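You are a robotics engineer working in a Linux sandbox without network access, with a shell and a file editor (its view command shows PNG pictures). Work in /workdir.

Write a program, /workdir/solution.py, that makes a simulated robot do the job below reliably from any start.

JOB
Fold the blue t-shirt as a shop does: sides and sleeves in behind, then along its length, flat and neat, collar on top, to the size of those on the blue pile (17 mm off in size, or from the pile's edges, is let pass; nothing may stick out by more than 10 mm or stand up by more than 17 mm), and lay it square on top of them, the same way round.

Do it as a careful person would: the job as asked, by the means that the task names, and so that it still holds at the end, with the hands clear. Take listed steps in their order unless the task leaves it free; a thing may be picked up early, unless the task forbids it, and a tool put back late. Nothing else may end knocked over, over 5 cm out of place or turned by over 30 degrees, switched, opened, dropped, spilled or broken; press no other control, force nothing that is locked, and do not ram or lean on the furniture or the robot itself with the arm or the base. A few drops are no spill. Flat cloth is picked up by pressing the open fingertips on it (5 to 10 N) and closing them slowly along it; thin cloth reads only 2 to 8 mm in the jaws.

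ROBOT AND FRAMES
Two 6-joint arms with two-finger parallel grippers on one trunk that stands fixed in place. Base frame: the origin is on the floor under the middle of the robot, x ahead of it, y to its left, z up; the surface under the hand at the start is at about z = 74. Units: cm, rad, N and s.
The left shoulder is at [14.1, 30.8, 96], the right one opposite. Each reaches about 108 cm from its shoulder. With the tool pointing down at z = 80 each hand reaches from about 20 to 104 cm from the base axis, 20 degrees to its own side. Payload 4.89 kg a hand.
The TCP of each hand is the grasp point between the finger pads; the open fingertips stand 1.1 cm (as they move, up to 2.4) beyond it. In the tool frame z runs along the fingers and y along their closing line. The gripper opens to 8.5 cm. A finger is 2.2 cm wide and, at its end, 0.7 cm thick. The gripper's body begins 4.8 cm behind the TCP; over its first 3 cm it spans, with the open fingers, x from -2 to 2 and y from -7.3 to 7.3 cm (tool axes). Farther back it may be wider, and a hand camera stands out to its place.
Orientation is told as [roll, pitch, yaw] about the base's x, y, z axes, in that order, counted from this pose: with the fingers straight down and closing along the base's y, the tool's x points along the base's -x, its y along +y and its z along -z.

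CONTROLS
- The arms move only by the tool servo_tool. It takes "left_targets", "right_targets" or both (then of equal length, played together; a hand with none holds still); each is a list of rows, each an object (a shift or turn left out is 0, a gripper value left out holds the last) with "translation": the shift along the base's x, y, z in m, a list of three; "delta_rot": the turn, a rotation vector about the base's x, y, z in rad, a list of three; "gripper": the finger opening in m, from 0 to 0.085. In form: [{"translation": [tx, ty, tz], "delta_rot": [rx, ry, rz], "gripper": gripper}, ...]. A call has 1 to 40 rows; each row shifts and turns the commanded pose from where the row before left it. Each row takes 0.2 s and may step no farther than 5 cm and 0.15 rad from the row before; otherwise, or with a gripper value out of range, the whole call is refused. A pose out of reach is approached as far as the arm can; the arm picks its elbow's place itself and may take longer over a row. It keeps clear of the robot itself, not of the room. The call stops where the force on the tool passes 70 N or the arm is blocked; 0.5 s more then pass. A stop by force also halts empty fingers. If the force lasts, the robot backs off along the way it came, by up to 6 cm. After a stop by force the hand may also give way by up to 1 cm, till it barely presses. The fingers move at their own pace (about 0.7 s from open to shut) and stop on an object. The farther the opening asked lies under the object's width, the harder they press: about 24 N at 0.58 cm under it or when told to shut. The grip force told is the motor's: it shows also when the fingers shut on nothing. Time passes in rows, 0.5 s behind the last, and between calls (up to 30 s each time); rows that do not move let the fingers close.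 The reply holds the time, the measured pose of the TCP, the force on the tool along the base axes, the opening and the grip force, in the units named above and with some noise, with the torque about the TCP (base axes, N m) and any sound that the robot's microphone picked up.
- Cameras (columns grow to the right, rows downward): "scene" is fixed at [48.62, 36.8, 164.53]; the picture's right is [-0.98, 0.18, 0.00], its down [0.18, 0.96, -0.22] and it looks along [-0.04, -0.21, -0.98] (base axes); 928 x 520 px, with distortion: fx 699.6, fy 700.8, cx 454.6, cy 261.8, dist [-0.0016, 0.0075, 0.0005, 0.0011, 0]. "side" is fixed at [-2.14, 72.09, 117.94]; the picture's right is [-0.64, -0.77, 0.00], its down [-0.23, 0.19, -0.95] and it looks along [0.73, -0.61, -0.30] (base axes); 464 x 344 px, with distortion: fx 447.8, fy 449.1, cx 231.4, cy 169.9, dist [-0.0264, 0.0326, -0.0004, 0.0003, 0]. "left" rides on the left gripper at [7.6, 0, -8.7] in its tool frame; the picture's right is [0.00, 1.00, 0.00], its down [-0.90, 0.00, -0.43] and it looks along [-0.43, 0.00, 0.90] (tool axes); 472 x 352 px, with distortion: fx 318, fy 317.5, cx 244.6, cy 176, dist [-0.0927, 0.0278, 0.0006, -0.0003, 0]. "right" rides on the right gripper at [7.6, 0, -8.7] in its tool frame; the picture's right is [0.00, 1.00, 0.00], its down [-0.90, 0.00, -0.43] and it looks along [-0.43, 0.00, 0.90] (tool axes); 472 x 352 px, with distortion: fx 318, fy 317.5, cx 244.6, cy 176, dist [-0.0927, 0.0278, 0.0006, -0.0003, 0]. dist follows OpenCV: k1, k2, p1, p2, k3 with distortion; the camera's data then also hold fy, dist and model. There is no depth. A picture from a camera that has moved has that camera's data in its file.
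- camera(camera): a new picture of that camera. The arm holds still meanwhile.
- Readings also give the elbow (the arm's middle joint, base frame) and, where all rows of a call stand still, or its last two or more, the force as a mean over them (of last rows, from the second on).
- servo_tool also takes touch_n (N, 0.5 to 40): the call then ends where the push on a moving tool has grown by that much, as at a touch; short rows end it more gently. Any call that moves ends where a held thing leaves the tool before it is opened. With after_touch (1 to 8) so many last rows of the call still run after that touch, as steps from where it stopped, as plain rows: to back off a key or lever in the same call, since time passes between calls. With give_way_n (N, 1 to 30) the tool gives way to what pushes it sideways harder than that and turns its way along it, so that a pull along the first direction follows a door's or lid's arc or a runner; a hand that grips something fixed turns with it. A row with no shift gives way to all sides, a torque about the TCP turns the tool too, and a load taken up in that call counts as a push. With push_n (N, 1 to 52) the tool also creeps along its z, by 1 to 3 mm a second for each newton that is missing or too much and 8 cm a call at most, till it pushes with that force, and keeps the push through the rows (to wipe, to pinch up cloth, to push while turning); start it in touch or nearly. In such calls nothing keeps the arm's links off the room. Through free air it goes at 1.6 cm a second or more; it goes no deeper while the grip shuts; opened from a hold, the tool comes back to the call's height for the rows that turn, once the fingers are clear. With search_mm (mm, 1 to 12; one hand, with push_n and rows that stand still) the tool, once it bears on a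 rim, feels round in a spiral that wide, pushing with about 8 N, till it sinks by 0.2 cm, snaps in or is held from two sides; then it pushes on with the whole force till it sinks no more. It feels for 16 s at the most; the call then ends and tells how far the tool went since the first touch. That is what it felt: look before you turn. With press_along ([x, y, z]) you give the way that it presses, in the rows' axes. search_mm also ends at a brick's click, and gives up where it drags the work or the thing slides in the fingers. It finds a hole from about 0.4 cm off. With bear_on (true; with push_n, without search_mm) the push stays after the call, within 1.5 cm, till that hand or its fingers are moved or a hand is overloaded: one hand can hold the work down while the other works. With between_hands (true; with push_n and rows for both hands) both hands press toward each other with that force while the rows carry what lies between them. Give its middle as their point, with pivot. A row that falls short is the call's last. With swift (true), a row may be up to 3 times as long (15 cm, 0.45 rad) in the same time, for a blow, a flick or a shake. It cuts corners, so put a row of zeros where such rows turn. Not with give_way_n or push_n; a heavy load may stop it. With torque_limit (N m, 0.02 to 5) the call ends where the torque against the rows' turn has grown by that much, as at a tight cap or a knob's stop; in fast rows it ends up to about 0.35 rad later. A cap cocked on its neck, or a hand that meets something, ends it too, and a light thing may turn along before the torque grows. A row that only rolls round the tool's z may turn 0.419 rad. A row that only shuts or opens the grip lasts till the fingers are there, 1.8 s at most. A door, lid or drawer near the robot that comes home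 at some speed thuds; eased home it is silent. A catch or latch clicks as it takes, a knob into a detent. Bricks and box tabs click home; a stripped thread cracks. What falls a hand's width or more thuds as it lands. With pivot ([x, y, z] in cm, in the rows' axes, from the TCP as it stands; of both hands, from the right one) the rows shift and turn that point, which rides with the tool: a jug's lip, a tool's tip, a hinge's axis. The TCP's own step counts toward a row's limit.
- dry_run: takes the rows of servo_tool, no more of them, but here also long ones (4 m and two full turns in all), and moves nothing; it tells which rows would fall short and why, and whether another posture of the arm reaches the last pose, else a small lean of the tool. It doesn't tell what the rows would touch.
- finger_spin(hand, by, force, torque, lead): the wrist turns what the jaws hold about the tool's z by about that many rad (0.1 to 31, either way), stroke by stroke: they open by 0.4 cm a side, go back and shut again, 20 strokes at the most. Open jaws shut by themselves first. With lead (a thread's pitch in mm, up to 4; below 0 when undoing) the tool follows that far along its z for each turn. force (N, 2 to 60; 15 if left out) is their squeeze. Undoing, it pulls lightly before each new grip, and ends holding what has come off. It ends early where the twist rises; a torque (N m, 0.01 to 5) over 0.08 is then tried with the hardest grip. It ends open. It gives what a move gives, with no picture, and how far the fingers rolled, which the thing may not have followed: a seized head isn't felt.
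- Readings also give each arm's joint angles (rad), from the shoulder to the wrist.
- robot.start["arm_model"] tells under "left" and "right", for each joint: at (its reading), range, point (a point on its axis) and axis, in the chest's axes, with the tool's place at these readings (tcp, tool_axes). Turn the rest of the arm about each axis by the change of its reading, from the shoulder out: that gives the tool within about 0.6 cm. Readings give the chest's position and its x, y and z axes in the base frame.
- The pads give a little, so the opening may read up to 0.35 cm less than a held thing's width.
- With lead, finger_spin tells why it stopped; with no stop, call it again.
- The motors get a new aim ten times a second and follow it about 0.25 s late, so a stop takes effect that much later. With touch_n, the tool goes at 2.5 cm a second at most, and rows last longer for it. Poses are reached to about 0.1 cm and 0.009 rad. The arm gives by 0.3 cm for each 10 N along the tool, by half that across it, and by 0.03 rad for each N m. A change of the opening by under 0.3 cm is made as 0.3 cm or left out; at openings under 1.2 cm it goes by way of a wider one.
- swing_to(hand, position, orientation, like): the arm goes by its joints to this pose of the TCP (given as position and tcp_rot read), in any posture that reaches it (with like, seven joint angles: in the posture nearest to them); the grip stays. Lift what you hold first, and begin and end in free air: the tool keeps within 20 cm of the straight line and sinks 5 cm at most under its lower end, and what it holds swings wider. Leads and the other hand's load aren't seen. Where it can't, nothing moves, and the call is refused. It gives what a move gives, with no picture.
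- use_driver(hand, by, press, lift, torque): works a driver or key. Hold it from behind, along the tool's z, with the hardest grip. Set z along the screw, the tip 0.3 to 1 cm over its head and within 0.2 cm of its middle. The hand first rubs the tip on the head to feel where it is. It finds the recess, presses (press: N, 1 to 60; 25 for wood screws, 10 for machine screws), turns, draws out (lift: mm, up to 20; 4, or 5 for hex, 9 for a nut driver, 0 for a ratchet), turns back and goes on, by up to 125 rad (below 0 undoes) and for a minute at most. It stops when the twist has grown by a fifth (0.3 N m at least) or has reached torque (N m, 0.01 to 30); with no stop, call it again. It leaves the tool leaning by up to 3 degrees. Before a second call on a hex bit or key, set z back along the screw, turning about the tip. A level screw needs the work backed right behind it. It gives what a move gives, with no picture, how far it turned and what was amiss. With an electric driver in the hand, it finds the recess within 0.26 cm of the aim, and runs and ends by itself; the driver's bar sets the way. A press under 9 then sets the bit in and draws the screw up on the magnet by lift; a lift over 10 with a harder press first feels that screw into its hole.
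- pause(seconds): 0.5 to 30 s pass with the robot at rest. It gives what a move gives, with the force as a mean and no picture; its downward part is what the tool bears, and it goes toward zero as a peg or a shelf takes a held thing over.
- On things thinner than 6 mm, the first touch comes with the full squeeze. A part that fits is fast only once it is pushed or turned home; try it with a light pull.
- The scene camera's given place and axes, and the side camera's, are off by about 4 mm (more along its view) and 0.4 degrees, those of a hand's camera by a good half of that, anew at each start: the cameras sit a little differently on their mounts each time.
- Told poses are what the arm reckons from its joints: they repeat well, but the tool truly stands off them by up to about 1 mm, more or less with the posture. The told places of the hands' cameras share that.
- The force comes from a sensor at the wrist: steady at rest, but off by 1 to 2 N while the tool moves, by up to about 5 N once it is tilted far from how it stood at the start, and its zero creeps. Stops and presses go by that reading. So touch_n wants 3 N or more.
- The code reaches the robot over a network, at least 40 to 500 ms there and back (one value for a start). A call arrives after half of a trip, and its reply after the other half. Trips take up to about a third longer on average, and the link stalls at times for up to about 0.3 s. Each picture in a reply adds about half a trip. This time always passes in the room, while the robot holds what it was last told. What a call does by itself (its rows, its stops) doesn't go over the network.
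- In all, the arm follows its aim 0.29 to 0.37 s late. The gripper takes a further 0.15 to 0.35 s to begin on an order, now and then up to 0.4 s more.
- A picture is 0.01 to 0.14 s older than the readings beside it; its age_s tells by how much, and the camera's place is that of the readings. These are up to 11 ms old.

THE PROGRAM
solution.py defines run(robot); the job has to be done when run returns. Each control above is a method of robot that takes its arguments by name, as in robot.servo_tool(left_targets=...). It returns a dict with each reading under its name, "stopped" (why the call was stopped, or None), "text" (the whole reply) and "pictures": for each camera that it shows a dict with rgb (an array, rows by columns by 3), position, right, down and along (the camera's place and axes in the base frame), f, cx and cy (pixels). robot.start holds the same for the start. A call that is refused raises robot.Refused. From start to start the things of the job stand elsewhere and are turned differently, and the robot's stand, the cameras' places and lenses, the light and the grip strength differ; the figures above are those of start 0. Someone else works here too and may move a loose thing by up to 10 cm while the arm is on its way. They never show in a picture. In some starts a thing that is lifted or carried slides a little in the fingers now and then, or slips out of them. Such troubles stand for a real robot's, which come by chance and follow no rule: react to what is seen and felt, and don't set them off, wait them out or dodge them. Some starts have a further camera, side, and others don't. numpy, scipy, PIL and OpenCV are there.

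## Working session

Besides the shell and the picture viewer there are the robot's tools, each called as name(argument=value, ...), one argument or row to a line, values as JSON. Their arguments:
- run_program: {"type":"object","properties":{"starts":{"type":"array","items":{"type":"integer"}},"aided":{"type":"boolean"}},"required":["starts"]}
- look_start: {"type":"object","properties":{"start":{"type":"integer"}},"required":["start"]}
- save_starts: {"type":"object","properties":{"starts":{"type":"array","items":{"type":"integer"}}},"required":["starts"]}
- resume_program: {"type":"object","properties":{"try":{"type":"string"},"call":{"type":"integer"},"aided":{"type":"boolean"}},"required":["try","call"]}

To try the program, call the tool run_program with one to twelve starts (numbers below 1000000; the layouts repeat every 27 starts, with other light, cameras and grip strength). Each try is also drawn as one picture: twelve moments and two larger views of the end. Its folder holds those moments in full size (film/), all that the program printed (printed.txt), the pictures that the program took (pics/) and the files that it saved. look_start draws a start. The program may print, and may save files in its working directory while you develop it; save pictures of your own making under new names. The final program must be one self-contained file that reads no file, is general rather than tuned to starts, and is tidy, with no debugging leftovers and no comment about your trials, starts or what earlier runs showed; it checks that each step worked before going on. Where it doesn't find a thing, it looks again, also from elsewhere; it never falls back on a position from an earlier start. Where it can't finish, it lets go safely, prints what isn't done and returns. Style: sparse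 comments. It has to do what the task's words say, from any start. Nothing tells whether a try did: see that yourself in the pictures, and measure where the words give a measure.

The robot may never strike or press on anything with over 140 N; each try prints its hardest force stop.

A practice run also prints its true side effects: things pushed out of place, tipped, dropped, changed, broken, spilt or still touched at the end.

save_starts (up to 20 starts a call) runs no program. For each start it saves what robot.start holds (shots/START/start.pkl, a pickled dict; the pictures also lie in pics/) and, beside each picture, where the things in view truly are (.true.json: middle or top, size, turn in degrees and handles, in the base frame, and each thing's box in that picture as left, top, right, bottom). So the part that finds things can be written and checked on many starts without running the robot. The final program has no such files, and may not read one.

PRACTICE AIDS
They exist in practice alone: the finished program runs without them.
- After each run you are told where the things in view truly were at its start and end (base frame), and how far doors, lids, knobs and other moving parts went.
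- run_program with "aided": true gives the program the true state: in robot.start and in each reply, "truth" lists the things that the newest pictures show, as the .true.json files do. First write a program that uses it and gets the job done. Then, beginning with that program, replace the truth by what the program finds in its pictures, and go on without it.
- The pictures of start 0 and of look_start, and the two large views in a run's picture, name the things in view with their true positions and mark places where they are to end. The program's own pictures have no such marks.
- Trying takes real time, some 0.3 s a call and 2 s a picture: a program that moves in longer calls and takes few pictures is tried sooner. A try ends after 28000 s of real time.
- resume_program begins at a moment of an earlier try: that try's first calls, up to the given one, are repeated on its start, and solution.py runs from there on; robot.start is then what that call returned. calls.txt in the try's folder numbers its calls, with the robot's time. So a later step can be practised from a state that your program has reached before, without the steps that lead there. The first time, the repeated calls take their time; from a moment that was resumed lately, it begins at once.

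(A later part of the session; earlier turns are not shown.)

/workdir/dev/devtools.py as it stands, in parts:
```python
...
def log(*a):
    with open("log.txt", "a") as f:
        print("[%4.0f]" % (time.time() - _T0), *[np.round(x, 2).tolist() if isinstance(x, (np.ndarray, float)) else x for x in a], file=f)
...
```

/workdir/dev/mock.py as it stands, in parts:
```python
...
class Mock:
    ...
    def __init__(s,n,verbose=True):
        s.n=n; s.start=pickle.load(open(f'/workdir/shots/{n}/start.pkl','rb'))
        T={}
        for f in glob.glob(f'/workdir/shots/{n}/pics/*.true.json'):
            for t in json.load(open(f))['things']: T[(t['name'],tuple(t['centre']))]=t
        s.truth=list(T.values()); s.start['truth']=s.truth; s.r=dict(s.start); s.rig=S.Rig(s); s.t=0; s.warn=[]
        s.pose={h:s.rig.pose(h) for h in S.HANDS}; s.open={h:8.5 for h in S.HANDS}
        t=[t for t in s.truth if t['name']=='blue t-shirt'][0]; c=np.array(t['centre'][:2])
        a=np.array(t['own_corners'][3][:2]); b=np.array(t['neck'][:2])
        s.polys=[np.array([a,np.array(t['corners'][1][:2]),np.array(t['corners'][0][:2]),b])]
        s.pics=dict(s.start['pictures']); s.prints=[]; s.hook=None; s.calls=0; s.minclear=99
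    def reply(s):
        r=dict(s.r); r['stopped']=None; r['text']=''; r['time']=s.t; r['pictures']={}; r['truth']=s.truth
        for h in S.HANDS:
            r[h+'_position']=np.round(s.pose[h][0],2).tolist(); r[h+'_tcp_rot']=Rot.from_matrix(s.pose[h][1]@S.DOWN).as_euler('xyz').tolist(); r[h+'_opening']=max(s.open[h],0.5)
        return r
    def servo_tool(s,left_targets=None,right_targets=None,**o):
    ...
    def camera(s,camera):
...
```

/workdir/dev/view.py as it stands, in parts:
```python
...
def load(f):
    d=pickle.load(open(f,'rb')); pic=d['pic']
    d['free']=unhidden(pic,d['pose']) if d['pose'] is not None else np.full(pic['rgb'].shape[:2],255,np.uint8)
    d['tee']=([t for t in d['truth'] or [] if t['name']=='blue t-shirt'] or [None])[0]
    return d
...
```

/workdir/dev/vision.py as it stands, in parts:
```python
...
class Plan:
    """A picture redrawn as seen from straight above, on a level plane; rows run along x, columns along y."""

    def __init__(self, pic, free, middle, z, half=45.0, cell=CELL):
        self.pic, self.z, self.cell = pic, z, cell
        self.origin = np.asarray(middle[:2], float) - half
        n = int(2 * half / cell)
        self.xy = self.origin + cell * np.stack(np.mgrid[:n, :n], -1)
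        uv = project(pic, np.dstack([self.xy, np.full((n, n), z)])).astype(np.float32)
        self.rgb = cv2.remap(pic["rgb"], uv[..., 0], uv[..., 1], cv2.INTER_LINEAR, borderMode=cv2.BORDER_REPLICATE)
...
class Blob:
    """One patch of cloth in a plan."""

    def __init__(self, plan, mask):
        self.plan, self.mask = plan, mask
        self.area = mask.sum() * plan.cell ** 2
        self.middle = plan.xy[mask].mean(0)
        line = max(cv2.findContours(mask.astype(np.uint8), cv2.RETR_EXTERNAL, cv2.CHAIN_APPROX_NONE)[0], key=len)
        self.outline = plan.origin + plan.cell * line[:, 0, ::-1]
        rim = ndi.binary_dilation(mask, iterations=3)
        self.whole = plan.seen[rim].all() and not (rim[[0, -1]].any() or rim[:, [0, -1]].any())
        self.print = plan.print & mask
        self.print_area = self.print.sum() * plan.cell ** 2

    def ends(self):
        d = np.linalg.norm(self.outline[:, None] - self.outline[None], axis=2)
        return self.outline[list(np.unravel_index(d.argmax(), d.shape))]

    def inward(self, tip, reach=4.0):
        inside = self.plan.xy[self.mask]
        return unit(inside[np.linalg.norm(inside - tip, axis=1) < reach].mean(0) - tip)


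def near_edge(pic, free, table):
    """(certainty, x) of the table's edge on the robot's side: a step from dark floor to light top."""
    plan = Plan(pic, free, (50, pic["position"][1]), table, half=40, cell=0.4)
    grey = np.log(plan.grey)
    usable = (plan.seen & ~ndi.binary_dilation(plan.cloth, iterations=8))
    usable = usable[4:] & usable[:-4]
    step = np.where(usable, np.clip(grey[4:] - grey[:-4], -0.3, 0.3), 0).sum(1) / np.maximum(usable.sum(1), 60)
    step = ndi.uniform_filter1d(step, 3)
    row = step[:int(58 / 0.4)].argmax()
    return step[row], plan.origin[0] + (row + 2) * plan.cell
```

View /workdir/tmp/s1.png

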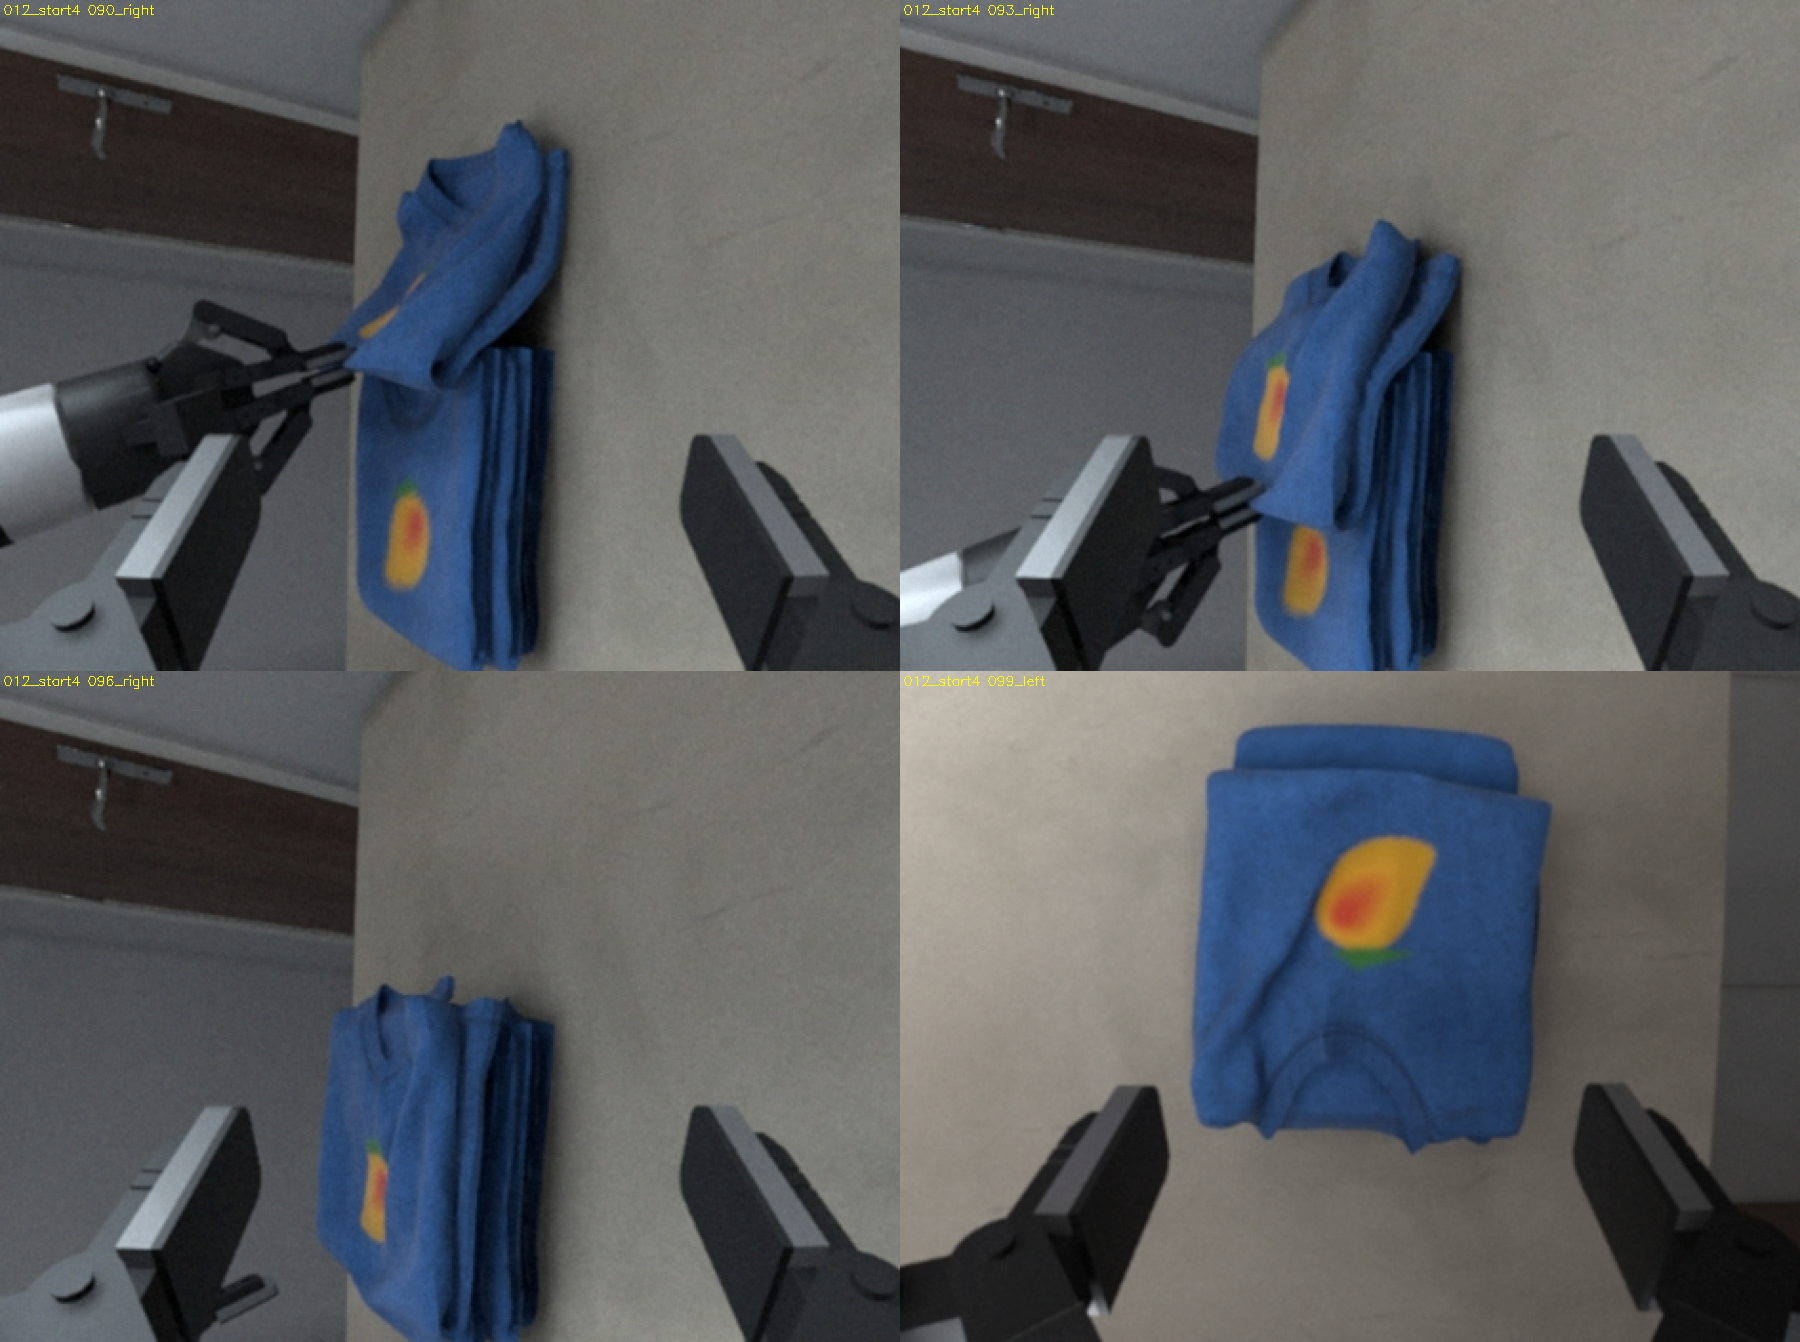

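```bash
mkdir -p /workdir/src; cd /workdir/src; cat > a_rig.py <<'E'
"""Spreads a crumpled t-shirt, folds it as a shop does and lays it on the pile. Lengths are in cm."""
import itertools

import cv2
import numpy as np
from scipy import ndimage as ndi
from scipy.spatial.transform import Rotation as Rot

HANDS = ("left", "right")
SIDE = {"left": 1, "right": -1}
TABLE = 74.0
FREE_DEPTH = 68.0
OPEN = 8.5
UP = np.array([0.0, 0.0, 1.0])
AHEAD = np.array([1.0, 0.0])
DOWN = np.diag([-1.0, 1.0, -1.0])
CAMERA_AT = np.array([7.6, 0.0, -8.7])
CAMERA_AXES = np.array([[0, -0.902, -0.431], [1, 0, 0], [0, -0.431, 0.902]])
STILL = {"translation": [0.0, 0.0, 1e-5]}


class Trouble(Exception):
    pass


def norm(v):
    return np.linalg.norm(v, axis=-1)


def unit(v):
    v = np.asarray(v, float)
    return v / (norm(v) + 1e-12)


def perp(v):
    return np.array([-v[1], v[0]])


def heading(angle):
    return np.array([np.cos(angle), np.sin(angle)])


def bearing(v):
    return np.arctan2(v[1], v[0])


def wrap(angle):
    return (angle + np.pi) % (2 * np.pi) - np.pi


def at(xy, z):
    return np.array([xy[0], xy[1], z], float)


def cross(a, b):
    return np.array([a[1] * b[2] - a[2] * b[1], a[2] * b[0] - a[0] * b[2], a[0] * b[1] - a[1] * b[0]])


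def spin(axis, angle):
    return cv2.Rodrigues(unit(axis) * angle)[0]


def turn_between(R, S):
    return Rot.from_matrix(S @ R.T).as_rotvec()


def pointing(along, yaw=0.0):
    """The tool turned by yaw about the vertical, then leant the shortest way to point along."""
    along = unit(along)
    return spin(cross(-UP, along), np.arccos(np.clip(-along[2], -1, 1))) @ spin(UP, yaw) @ DOWN


def yaw_of(R):
    return bearing((DOWN @ pointing(R[:, 2]).T @ R)[:, 1]) - np.pi / 2


def tip_length(opening):
    return np.sqrt(5.75 ** 2 - (opening / 2 - 0.55) ** 2) - 3.3


def tip_pose(tip, R, opening=0.0):
    """The pose that sets the point between the fingertips on tip."""
    return tip - tip_length(opening) * R[:, 2], R


def footing(xy, R, opening=0.0):
    """The pose in which the fingertips stand on the table on either side of xy."""
    return tip_pose(at(xy, TABLE + 1.1 * abs(R[2, 0]) + (opening / 2 + 0.7) * abs(R[2, 1])), R, opening)


class Box:
    """A rectangle seen from above; u runs across it to the left, v along it toward the collar."""

    def __init__(self, middle, along, width=0.0, length=0.0, top=TABLE):
        self.middle, self.along, self.across = np.asarray(middle, float), unit(along), perp(unit(along))
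        self.width, self.length, self.top = width, length, top

    def local(self, xy):
        return (xy - self.middle) @ np.array([self.across, self.along]).T

    def place(self, u, v):
        return self.middle + u * self.across + v * self.along

    def corners(self, margin=0.0):
        return np.array([self.place(u * (self.width / 2 + margin), v * (self.length / 2 + margin))
                         for u, v in ((1, 1), (1, -1), (-1, -1), (-1, 1))])

    def distance(self, points):
        outside = np.column_stack([abs(self.local(points[:, :2])), points[:, 2]])
        return norm(np.maximum(outside - [self.width / 2, self.length / 2, self.top], 0))


class Arm:
    """Closed-form model of one arm with its elbow up, for reach and clearance."""

    BALLS = ((7.0, 8), (5.0, 8), (5.5, 3), (5.0, 3), (4.8, 5), (2.4, 3), (2.8, 2), (1.6, 2))
    RADII = np.concatenate([np.full(n, radius) for radius, n in BALLS])
    ROD = np.concatenate([np.full(n, i) for i, (_, n) in enumerate(BALLS)])
    SHARE = np.concatenate([np.linspace(0, 1, n) for _, n in BALLS])[:, None]
    HAND = np.array([[0, -3.8, -5.8], [0, 3.8, -5.8], [5, 0, -11], [8.3, 0, -10.3], [0, -1.5, 0], [0, 1.5, 0]])

    def __init__(self, hand, start):
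        model = start["arm_model"][hand]
        point = np.array(model["point"]) + start["chest position"]
        across = unit(model["axis"][1])
        self.base = point[0]
        self.upper, self.fore = norm(cross(point[3] - point[1], across)), norm(cross(point[4] - point[3], across))
        self.offset = (point[5] - point[0]) @ across
        self.link = abs((point[6] - point[5]) @ unit(model["axis"][5]))
        self.tool = abs((np.array(model["tcp"]) + start["chest position"] - point[5]) @ unit(model["axis"][6]))

    def swing(self, p, R):
        d = (p - self.tool * R[:, 2] - self.base)[:2]
        return bearing(d) - np.arcsin(self.offset / max(norm(d), 28))

    def yaw(self, p, R):
        """The tool's yaw, counted so that it doesn't pass the last joint's stop."""
        swing = self.swing(p, R)
        return swing + wrap(yaw_of(R) - swing)

    def balls(self, p, R):
        """Balls (x, y, z, radius) that fill the arm at this pose, or None if it is out of reach."""
        wrist = p - self.tool * R[:, 2]
        out = at(heading(self.swing(p, R)), 0)
        across = cross(UP, out)
        link = cross(R[:, 2], across)
        if norm((wrist - self.base)[:2]) < 28 or norm(link) < 0.4 or R[:, 0] @ unit(link) > 0.98:
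            return None
        bend, inner = wrist - self.link * unit(link), self.offset * across
        fore = bend - inner
        run, rise = (fore - self.base) @ out, (fore - self.base)[2]
        span = np.hypot(run, rise)
        if not 20 < span < self.upper + self.fore - 1.0:
            return None
        lift = np.arctan2(rise, run) + np.arccos(
            (self.upper ** 2 + span ** 2 - self.fore ** 2) / (2 * self.upper * span))
        elbow = self.base + self.upper * (out * np.cos(lift) + UP * np.sin(lift))
        rods = np.vstack([self.base + inner, elbow + inner, elbow, fore, fore, bend, bend, wrist + 2 * unit(link),
                          wrist - 2 * R[:, 2], p - 9 * R[:, 2], p + self.HAND @ R.T]).reshape(-1, 2, 3)[self.ROD]
        return np.column_stack([rods[:, 0] + self.SHARE * (rods[:, 1] - rods[:, 0]), self.RADII])


def gap(a, b):
    return (norm(a[:, None, :3] - b[None, :, :3]) - a[:, None, 3] - b[None, :, 3]).min()


class Rig:
    """Moves the two arms along ways, which are lists of poses (position, rotation)."""

    def __init__(self, robot):
        self.robot = robot
        self.last = robot.start
        self.arm = {hand: Arm(hand, robot.start) for hand in HANDS}
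        self.wall = np.inf
        self.pile = None

    def pose(self, hand):
        R = Rot.from_euler("xyz", self.last[hand + "_tcp_rot"]).as_matrix() @ DOWN
        return np.array(self.last[hand + "_position"], float), R

    def push(self, hand):
        return self.last[hand + "_contact_force"][2]

    def holds(self, hand):
        return 0.08 < self.last[hand + "_opening"] < 2.5

    def picture(self, hand):
        return self.robot.camera(camera=hand)["pictures"][hand]

    def servo(self, rows, **options):
        self.last = self.robot.servo_tool(**{hand + "_targets": r for hand, r in rows.items()}, **options)

    def balls(self, hand, pose):
        """The arm's balls at a pose that it reaches without touching table, wall or pile, else None."""
        b = self.arm[hand].balls(*pose)
        if b is None or (b[:, 0] + b[:, 3]).max() > self.wall or (b[8:-2, 2] - b[8:-2, 3]).min() < TABLE + 0.5:
            return None
        return b if self.pile is None or (self.pile.distance(b) - b[:, 3]).min() > 0.5 else None

    def reaching(self, hand, p, R):
        """The pose at p, leant from R just as far as the arm needs to get there."""
        axis = cross(at(p - self.arm[hand].base, 0), UP)
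        for lean in sorted(np.arange(-20, 28) * 0.04, key=abs):
            pose = p, spin(axis, lean) @ R
            if self.balls(hand, pose) is not None:
                return pose
        return p, R

    def steps(self, ways, speed):
        """Cuts the ways into steps of one row each, the hands in time with each other."""
        steps = {hand: [self.pose(hand)] for hand in ways}
        for i in range(max(map(len, ways.values()))):
            legs = {hand: (steps[hand][-1], way[min(i, len(way) - 1)]) for hand, way in ways.items()}
            yaws = {hand: [self.arm[hand].yaw(*pose) for pose in leg] for hand, leg in legs.items()}
            n = np.ceil(max(max(norm(q - p) / speed, np.hypot(np.ptp(yaws[hand]), norm(S[:, 2] - R[:, 2])) / 0.135, 0.1)
                            for hand, ((p, R), (q, S)) in legs.items()))
            for k in itertools.count(1):
                share, behind = min(k / n, 1), 0
                for hand, ((p, R), (q, S)) in legs.items():
                    aim = pointing(R[:, 2] + share * (S[:, 2] - R[:, 2]), np.interp(share, (0, 1), yaws[hand]))
                    place, aim = self.reaching(hand, p + share * (q - p), aim)
                    turn = turn_between(steps[hand][-1][1], aim)
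                    steps[hand].append((place, spin(turn, min(norm(turn), 0.148)) @ steps[hand][-1][1]))
                    behind = max(behind, norm(turn))
                if share == 1 and behind <= 0.148:
                    break
        return steps

    def follow(self, steps, grip=None, **options):
        """Plays the steps and tells whether the hands got to their ends."""
        rows = {hand: [{"translation": ((q - p) / 100).tolist(), "delta_rot": turn_between(R, S).tolist()}
                       for (p, R), (q, S) in zip(way, way[1:])] for hand, way in steps.items()}
        if grip is not None:
            for hand in rows:
                rows[hand][0]["gripper"] = grip / 100
        for i in range(0, max(map(len, rows.values())), 40):
            self.servo({hand: r[i:i + 40] for hand, r in rows.items()}, **options)
            ends = {hand: way[min(i + 40, len(way) - 1)][0] for hand, way in steps.items()}
            if self.last["stopped"] or any(norm((self.pose(hand)[0] - p) * [1, 1, 0.5]) > 1.5 for hand, p in ends.items()):
                return False
        return True

    def move(self, ways, speed=4.8, **options):
        return self.follow(self.steps(ways, speed), **options)

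    def clearance(self, steps):
        least = np.inf
        for poses in zip(*steps.values()):
            balls = [self.balls(hand, pose) for hand, pose in zip(steps, poses)]
            least = min(least, -1.0 if any(b is None for b in balls) else gap(*balls))
        return least

    def home(self, hand, y=0.0):
        """A pose well to the hand's own side of y."""
        return np.array([42.0, SIDE[hand] * np.clip(SIDE[hand] * y + 48, 42, 100), TABLE + 38]), DOWN

    def travel(self, goals, grip=None):
        """Takes empty hands to these poses, over all that is on the table and past each other."""
        def over(poses):
            return {hand: (at(p, max(p[2], TABLE + 14.5)), R) for hand, (p, R) in poses.items()}

        def differ(a, b):
            return any(norm(a[hand][0] - b[hand][0]) > 0.3 or norm(a[hand][1] - b[hand][1]).max() > 0.03 for hand in a)

        for _ in range(3):
            now = {hand: self.pose(hand) for hand in HANDS}
            first, last = over(now), over({**now, **goals})
            homes = {hand: self.home(hand) for hand in HANDS}
            detours = [[], [{**first, "left": last["left"]}], [{**first, "right": last["right"]}], [homes]]
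            best = -np.inf, None
            for detour in detours:
                stops = [now, first, *detour, last, {**last, **goals}]
                stops = [b for a, b in zip(stops, stops[1:]) if differ(a, b)] or stops[-1:]
                steps = self.steps({hand: [stop[hand] for stop in stops] for hand in HANDS}, 4.8)
                best = max(best, (self.clearance(steps), steps), key=lambda option: option[0])
                if best[0] > 1:
                    break
            if self.follow(best[1], grip=grip):
                return
        raise Trouble("the arms can't get to their place")

    def choose(self, jobs):
        """Shares one or two jobs, each a list of (cost, way), between the hands: the cheapest ways that are free."""
        def free(hand, job):
            found = []
            for cost, way in sorted(job, key=lambda option: option[0]):
                balls = list(itertools.takewhile(lambda b: b is not None, (self.balls(hand, pose) for pose in way)))
                if len(balls) == len(way):
                    found.append((cost - 0.004 * SIDE[hand] * way[0][0][1], way, balls))
                if len(found) == (1 if len(jobs) == 1 else 20):
                    break
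            return found

        options = [(order, combo) for order in itertools.permutations(HANDS, len(jobs))
                   for combo in itertools.product(*map(free, order, jobs))]
        for order, combo in sorted(options, key=lambda option: sum(o[0] for o in option[1])):
            if len(combo) == 1 or min(map(gap, combo[0][2], combo[1][2])) > 1.0:
                return {hand: o[1] for hand, o in zip(order, combo)}
        return None
E
cat > b_sight.py <<'E'


def project(pic, points):
    d = np.asarray(points, float) - pic["position"]
    depth = d @ np.asarray(pic["along"])
    x, y = (d @ np.asarray(pic[axis]) / np.maximum(depth, 1e-3) for axis in ("right", "down"))
    k1, k2, p1, p2, k3 = pic.get("dist", np.zeros(5))
    r2 = np.minimum(x * x + y * y, 1.5)
    radial = 1 + r2 * (k1 + r2 * (k2 + r2 * k3))
    u = pic["f"] * (x * radial + 2 * p1 * x * y + p2 * (r2 + 2 * x * x)) + pic["cx"]
    v = pic.get("fy", pic["f"]) * (y * radial + p1 * (r2 + 2 * y * y) + 2 * p2 * x * y) + pic["cy"]
    return np.where((depth > 1)[..., None], np.stack([u, v], -1), -1e4)


def camera_pose(eye, target, ahead=AHEAD):
    """The tool's pose that sets its camera at eye, looking at target, with ahead toward the fingers."""
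    along = unit(target - eye)
    right = unit(cross(at(ahead, 0), along))
    R = Rot.from_matrix(np.column_stack([right, cross(along, right), along]) @ CAMERA_AXES.T).as_matrix()
    return eye - R @ CAMERA_AT, R


def finger_blocks(pose, opening):
    p, R = pose
    y, z = opening / 2 - 0.15, tip_length(opening) + 0.15
    spans = (((-1.25, 1.25), (y, y + 1.2), (z - 4.3, z)), ((-1.2, 1.2), (y, y + 2.1), (z - 5.9, z - 2.2)),
             ((-1.7, 1.7), (y, y + 3.5), (z - 6.3, z - 4.1)))
    return [p + np.array(list(itertools.product(*span))) * [1, side, 1] @ R.T for span in spans for side in (-1, 1)]


def unhidden(pic, blocks):
    """The pixels of a picture that none of the blocks (corners of convex bodies) covers."""
    free = np.full(pic["rgb"].shape[:2], 255, np.uint8)
    for corners in blocks:
        pixels = project(pic, corners)
        if abs(pixels).max() < 9000:
            cv2.fillConvexPoly(free, cv2.convexHull(pixels.astype(np.int32)), 0)
    return free


class Plan:
    """A picture redrawn as seen from straight above, on a level plane; rows run along x, columns along y."""

    def __init__(self, pic, free, middle, z, half=45.0, cell=0.2):
        self.eye, self.z, self.cell = np.asarray(pic["position"], float), z, cell
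        self.origin = np.asarray(middle[:2], float) - half
        n = int(2 * half / cell)
        self.xy = self.origin + cell * np.stack(np.mgrid[:n, :n], -1)
        u, v = project(pic, np.dstack([self.xy, np.full((n, n), z)])).astype(np.float32).transpose(2, 0, 1)
        self.rgb = cv2.remap(pic["rgb"], u, v, cv2.INTER_LINEAR, borderMode=cv2.BORDER_REPLICATE)
        self.seen = cv2.remap(free, u, v, cv2.INTER_LINEAR) > 250
        r, g, b = cv2.GaussianBlur(self.rgb.astype(np.float32), (0, 0), 0.7).transpose(2, 0, 1) + 6
        self.grey = (r + g + b) / 3
        blueness = (b - r) / (b + r)
        if self.seen.any():
            blueness -= np.median(blueness[self.seen & (self.grey >= np.median(self.grey[self.seen]))])
        self.motif = self.seen & (blueness < -0.22) & (self.grey > 50)
        blue = ndi.binary_opening(self.seen & (blueness > 0.27), iterations=2)
        around_motif = ndi.binary_dilation(self.motif, iterations=round(0.9 / cell))
        self.cloth = ndi.binary_fill_holes(blue | around_motif & ndi.binary_closing(blue, iterations=round(5 / cell)))

    def patches(self, least=90.0):
        labels, n = ndi.label(self.cloth)
        areas = np.bincount(labels.ravel()) * self.cell ** 2
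        return [Patch(self, labels == i) for i in range(1, n + 1) if areas[i] > least]

    def sample(self, field, xy):
        index = (np.asarray(xy, float) - self.origin) / self.cell
        return ndi.map_coordinates(field.astype(np.float32), np.moveaxis(index, -1, 0), order=1, mode="nearest")

    def near_edge(self):
        """(certainty, x) of the table's edge on the robot's side: a step from dark floor to light top."""
        grey = np.log(self.grey)
        usable = self.seen & ~ndi.binary_dilation(self.cloth, iterations=round(3 / self.cell))
        usable = usable[4:] & usable[:-4]
        step = np.where(usable, np.clip(grey[4:] - grey[:-4], -0.3, 0.3), 0).sum(1)
        step = ndi.uniform_filter1d(step / np.maximum(usable.sum(1), 40 / self.cell), 3)
        x = self.xy[2:-2, 0, 0]
        row = np.where((x > 17.5) & (x < 70), step, 0).argmax()
        return step[row], x[row]


class Patch:
    """One patch of cloth in a plan."""

    def __init__(self, plan, mask):
        self.plan, self.mask = plan, mask
        self.area = mask.sum() * plan.cell ** 2
        self.middle = plan.xy[mask].mean(0)
        line = max(cv2.findContours(mask.astype(np.uint8), cv2.RETR_EXTERNAL, cv2.CHAIN_APPROX_NONE)[0], key=len)
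        self.outline = (plan.origin + plan.cell * line[:, 0, ::-1]).astype(np.float32)
        rim = ndi.binary_dilation(mask, iterations=3)
        self.whole = plan.seen[rim].all() and not (rim[[0, -1]].any() or rim[:, [0, -1]].any())
        motif = plan.motif & mask
        self.motif = plan.xy[motif].mean(0) if motif.sum() * plan.cell ** 2 > 8 else None
        self.squareness = self.area / np.prod(cv2.minAreaRect(self.outline)[1])

    def tips(self):
        return cv2.approxPolyDP(cv2.convexHull(self.outline), 0.4, True)[:, 0].astype(float)

    def ends(self):
        d = norm(self.outline[:, None] - self.outline[None])
        return self.outline[list(np.unravel_index(d.argmax(), d.shape))].astype(float)

    def inward(self, tip, reach=4.0):
        inside = self.plan.xy[self.mask]
        return unit(inside[norm(inside - tip) < reach].mean(0) - tip)

    def extent(self, box, axis, sign, places):
        """How far the patch goes from the box's middle along +-u (axis 0) or +-v (1), at places on the other axis."""
        q = box.local(self.outline)
        near = abs(q[:, 1 - axis] - np.asarray(places, float)[..., None]) < 0.25
        return np.where(near, sign * q[:, axis], -50).max(-1) + self.plan.cell / 2

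    def squared(self, box, rows):
        """The box moved and turned to lie midway between the patch's sides at these rows."""
        for _ in range(2):
            left, right = self.extent(box, 0, 1, rows), self.extent(box, 0, -1, rows)
            slope, shift = np.polyfit(rows, (left - right) / 2, 1)
            box = Box(box.place(shift, 0), box.along + slope * box.across, np.median(left + right))
        return box

    def box(self, toward):
        """The rectangle of a folded shirt whose collar lies about toward that way."""
        middle, size, angle = cv2.minAreaRect(self.outline)
        turns = max(range(4), key=lambda k: heading(np.radians(angle + 90 * k)) @ toward)
        box = self.squared(Box(middle, heading(np.radians(angle + 90 * turns))), np.linspace(-0.36, 0.3, 20) * size[turns % 2])
        columns = np.linspace(-0.4, 0.4, 40) * box.width
        low, high = np.median(self.extent(box, 1, -1, columns)), self.extent(box, 1, 1, columns).max()
        return Box(box.place(0, (high - low) / 2), box.along, box.width, high + low)

    def hem(self):
        """(fit, box) of the patch's squarest end as wide as a hem; the box's middle is the hem's middle."""
        u, v = np.meshgrid(np.arange(-22, 22, 0.5), np.arange(-4, 19, 0.5))
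        best = 0.0, None
        for a, b in itertools.permutations(self.tips(), 2):
            box = Box((a + b) / 2, perp(b - a), norm(b - a))
            if 22 < box.width < 34 and box.local(self.middle)[1] > 12:
                cloth = self.plan.sample(self.mask, box.place(u[..., None], v[..., None])) > 0.5
                model = (v > 0) & (abs(u) < box.width / 2 + 0.05 * v)
                best = max(best, ((cloth & model).sum() / (cloth | model).sum(), box), key=lambda option: option[0])
        return best

    def corner(self, box, side):
        """The patch's corner at that end of the hem."""
        q = box.local(self.outline)
        return self.outline[np.where(q[:, 1] < 8, side * q[:, 0] - q[:, 1], -99).argmax()].astype(float)

    def spread(self, hem):
        """The box of a spread shirt, with its middle on the hem and its whole length."""
        box = self.squared(hem, np.linspace(2, 21, 20))
        low = np.median(self.extent(box, 1, -1, np.linspace(-11, 11, 23)))
        return Box(box.place(0, -low), box.along, box.width, box.local(self.outline)[:, 1].max() + low)


def crossing(first, second):
    """Where the sight lines to the motif in two patches meet."""
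    eyes = [patch.plan.eye for patch in (first, second)]
    rays = [at(patch.motif, patch.plan.z) - eye for patch, eye in zip((first, second), eyes)]
    share = np.linalg.lstsq(np.column_stack([rays[0], -rays[1]]), eyes[1] - eyes[0], rcond=None)[0]
    return eyes[0] + share[0] * rays[0]
E
cd /workdir; cat > tmp/t3.py <<'E'
import sys,pickle,glob
exec(open('/workdir/src/a_rig.py').read()+open('/workdir/src/b_sight.py').read())
for s in (0,2,3,4,6,9,13,17,19,21):
  for k in ('012','022'):
    d=pickle.load(open(f'runs/006_start{s}/p{k}.pkl','rb')); pic=d['pic']
    t=[t for t in d['truth'] if t['name']=='blue t-shirt'][0]
    P=Plan(pic,unhidden(pic,finger_blocks(d['pose'],8.5)),t['centre'],74.4)
    p=min(P.patches(),key=lambda p:norm(p.middle-t['centre'][:2]))
    fit,h=p.hem()
    oc=np.array(t['own_corners'])[:2,:2]
    out=''
    if h:
        err=[norm(oc-p.corner(h,x)).min() for x in (1,-1)]
        b=p.spread(h)
        out='w %.1f err %s L %.1f W %.1f'%(h.width,np.round(err,1),b.length,b.width)+' sides %s %s top %s'%(np.round(p.extent(b,0,1,[2,12,22,27,32]),1),np.round(p.extent(b,0,-1,[2,12,22,27,32]),1),np.round(p.extent(b,1,1,[13,8,4,-4,-8,-13]),1))
    print(s,k,int(p.area),p.whole,p.motif is not None,'%.2f'%fit,out)
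R=pointing([.3,.2,-1],1.1); print(yaw_of(R))
E
python3 tmp/t3.py
```

```text
0 012 1187 True False 0.93 w 26.6 err [2.3 2.2] L 42.1 W 29.0 sides [13.5 14.4 16.4 21.8 18.8] [13.7 14.6 15.1 20.8 16.5] top [37.  40.4 41.6 37.7 35.8 33.6]
0 022 1304 True False 0.93 w 27.0 err [2.2 1.4] L 42.2 W 29.6 sides [14.2 14.7 15.2 20.1 19.9] [14.2 14.9 15.  20.1 22.1] top [38.2 40.5 42.1 40.6 38.8 37.3]
2 012 1185 True False 0.91 w 26.1 err [0.4 1.4] L 42.7 W 29.3 sides [13.8 14.6 15.3 17.4 16.4] [13.5 14.6 15.4 20.7 18. ] top [36.1 40.1 42.6 38.9 36.7 34.1]
2 022 477 True True 0.00 
3 012 1200 True False 0.93 w 28.1 err [0.6 0.8] L 42.0 W 29.6 sides [14.5 14.8 17.1 19.2 18.7] [14.4 14.8 15.4 20.9 17. ] top [37.1 39.5 41.5 38.1 36.  33.7]
3 022 1373 True False 0.93 w 30.6 err [0.4 1.7] L 43.2 W 30.9 sides [15.5 15.4 15.9 20.2 19.8] [15.7 15.4 16.  20.8 22.5] top [39.3 41.5 43.3 42.3 40.1 38.6]
4 012 1209 True False 0.92 w 29.4 err [0.3 1.2] L 42.5 W 29.7 sides [15.4 14.6 16.4 19.8 18. ] [15.  15.  14.9 19.6 17.8] top [36.6 39.8 42.5 38.4 36.8 34.8]
4 022 1372 True False 0.95 w 29.4 err [0.5 1. ] L 42.8 W 31.5 sides [15.5 15.9 15.9 20.5 20.2] [15.5 15.7 16.1 19.7 20.4] top [39.2 41.3 42.9 42.3 39.9 38.4]
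6 012 1056 True True 0.84 w 29.5 err [37.8 22.1] L 37.6 W 34.8 sides [15.7 20.1 11.5 10.3 10.6] [ 7.6 15.8 16.1 15.9 14.6] top [16.9 37.  37.5 36.1 34.7 33.3]
6 022 1112 True False 0.84 w 27.6 err [ 3.2 24.8] L 40.6 W 32.4 sides [13.8 16.8 18.9 20.3  0.7] [14.8 15.8 19.  15.8 12.9] top [28.5 29.5 30.5 39.6 38.4 31.9]
9 012 1150 True True 0.84 w 29.0 err [38.6 25.4] L 39.4 W 34.8 sides [14.1 18.2 20.3  6.8  2.8] [16.5 17.3 20.4 21.1 16.9] top [24.6 25.4 30.3 39.4 38.7 35.4]
9 022 1079 True False 0.83 w 29.3 err [25.4  3.1] L 37.3 W 34.3 sides [15.  17.7 17.8 12.6  6.5] [15.3 17.6 18.9 16.4  3.1] top [26.8 31.1 37.  30.7 30.1 28.4]
13 012 1219 True False 0.92 w 28.6 err [0.8 1.2] L 43.5 W 29.7 sides [14.5 14.8 15.2 19.1 18.1] [14.9 14.9 15.  19.6 18.4] top [35.9 41.  43.5 39.5 37.4 35.1]
13 022 1397 False False 0.95 w 29.8 err [0.5 0.6] L 42.7 W 31.0 sides [15.  15.7 15.7 20.4 21.9] [15.2 15.4 16.2 22.1 23.2] top [39.1 41.  42.8 42.5 39.5 37.8]
17 012 1175 True False 0.93 w 28.6 err [0.5 0.3] L 42.9 W 30.1 sides [14.8 15.  15.3 17.7 14.3] [14.8 15.1 15.1 19.9 17.8] top [33.9 40.8 42.6 38.6 36.8 34.6]
17 022 1006 False False 0.94 w 30.4 err [0.4 0.4] L 31.6 W 31.7 sides [ 15.7  15.8  16.4  18.6 -49.9] [ 16.   15.9  16.4  21.6 -49.9] top [31.5 31.4 30.9 30.  29.8 29.4]
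19 012 1129 True True 0.80 w 28.8 err [36.  21.4] L 37.8 W 37.5 sides [14.2 19.3 18.   4.8  1.3] [16.7 19.2 22.3 20.6 15.4] top [23.2 23.4 27.9 37.8 37.  34. ]
19 022 1126 False False 0.92 w 29.6 err [0.6 0.4] L 33.6 W 32.1 sides [15.3 16.  16.1 22.  16.1] [15.6 16.1 16.1 21.2 22.4] top [32.2 32.5 32.3 33.1 33.6 33.4]
21 012 1010 True True 0.89 w 28.7 err [38. 23.] L 38.0 W 31.5 sides [13.9 17.6 11.1 10.4  9.4] [11.1 14.5 15.2 15.7 14.1] top [17.4 37.4 38.  36.4 35.  32.6]
21 022 1085 False False 0.92 w 29.4 err [0.3 1.1] L 33.5 W 31.8 sides [15.2 15.8 16.  20.8  0.7] [15.3 15.9 15.9 20.9 24.9] top [31.1 31.4 31.3 32.3 32.8 33.2]
1.0999999999989
```

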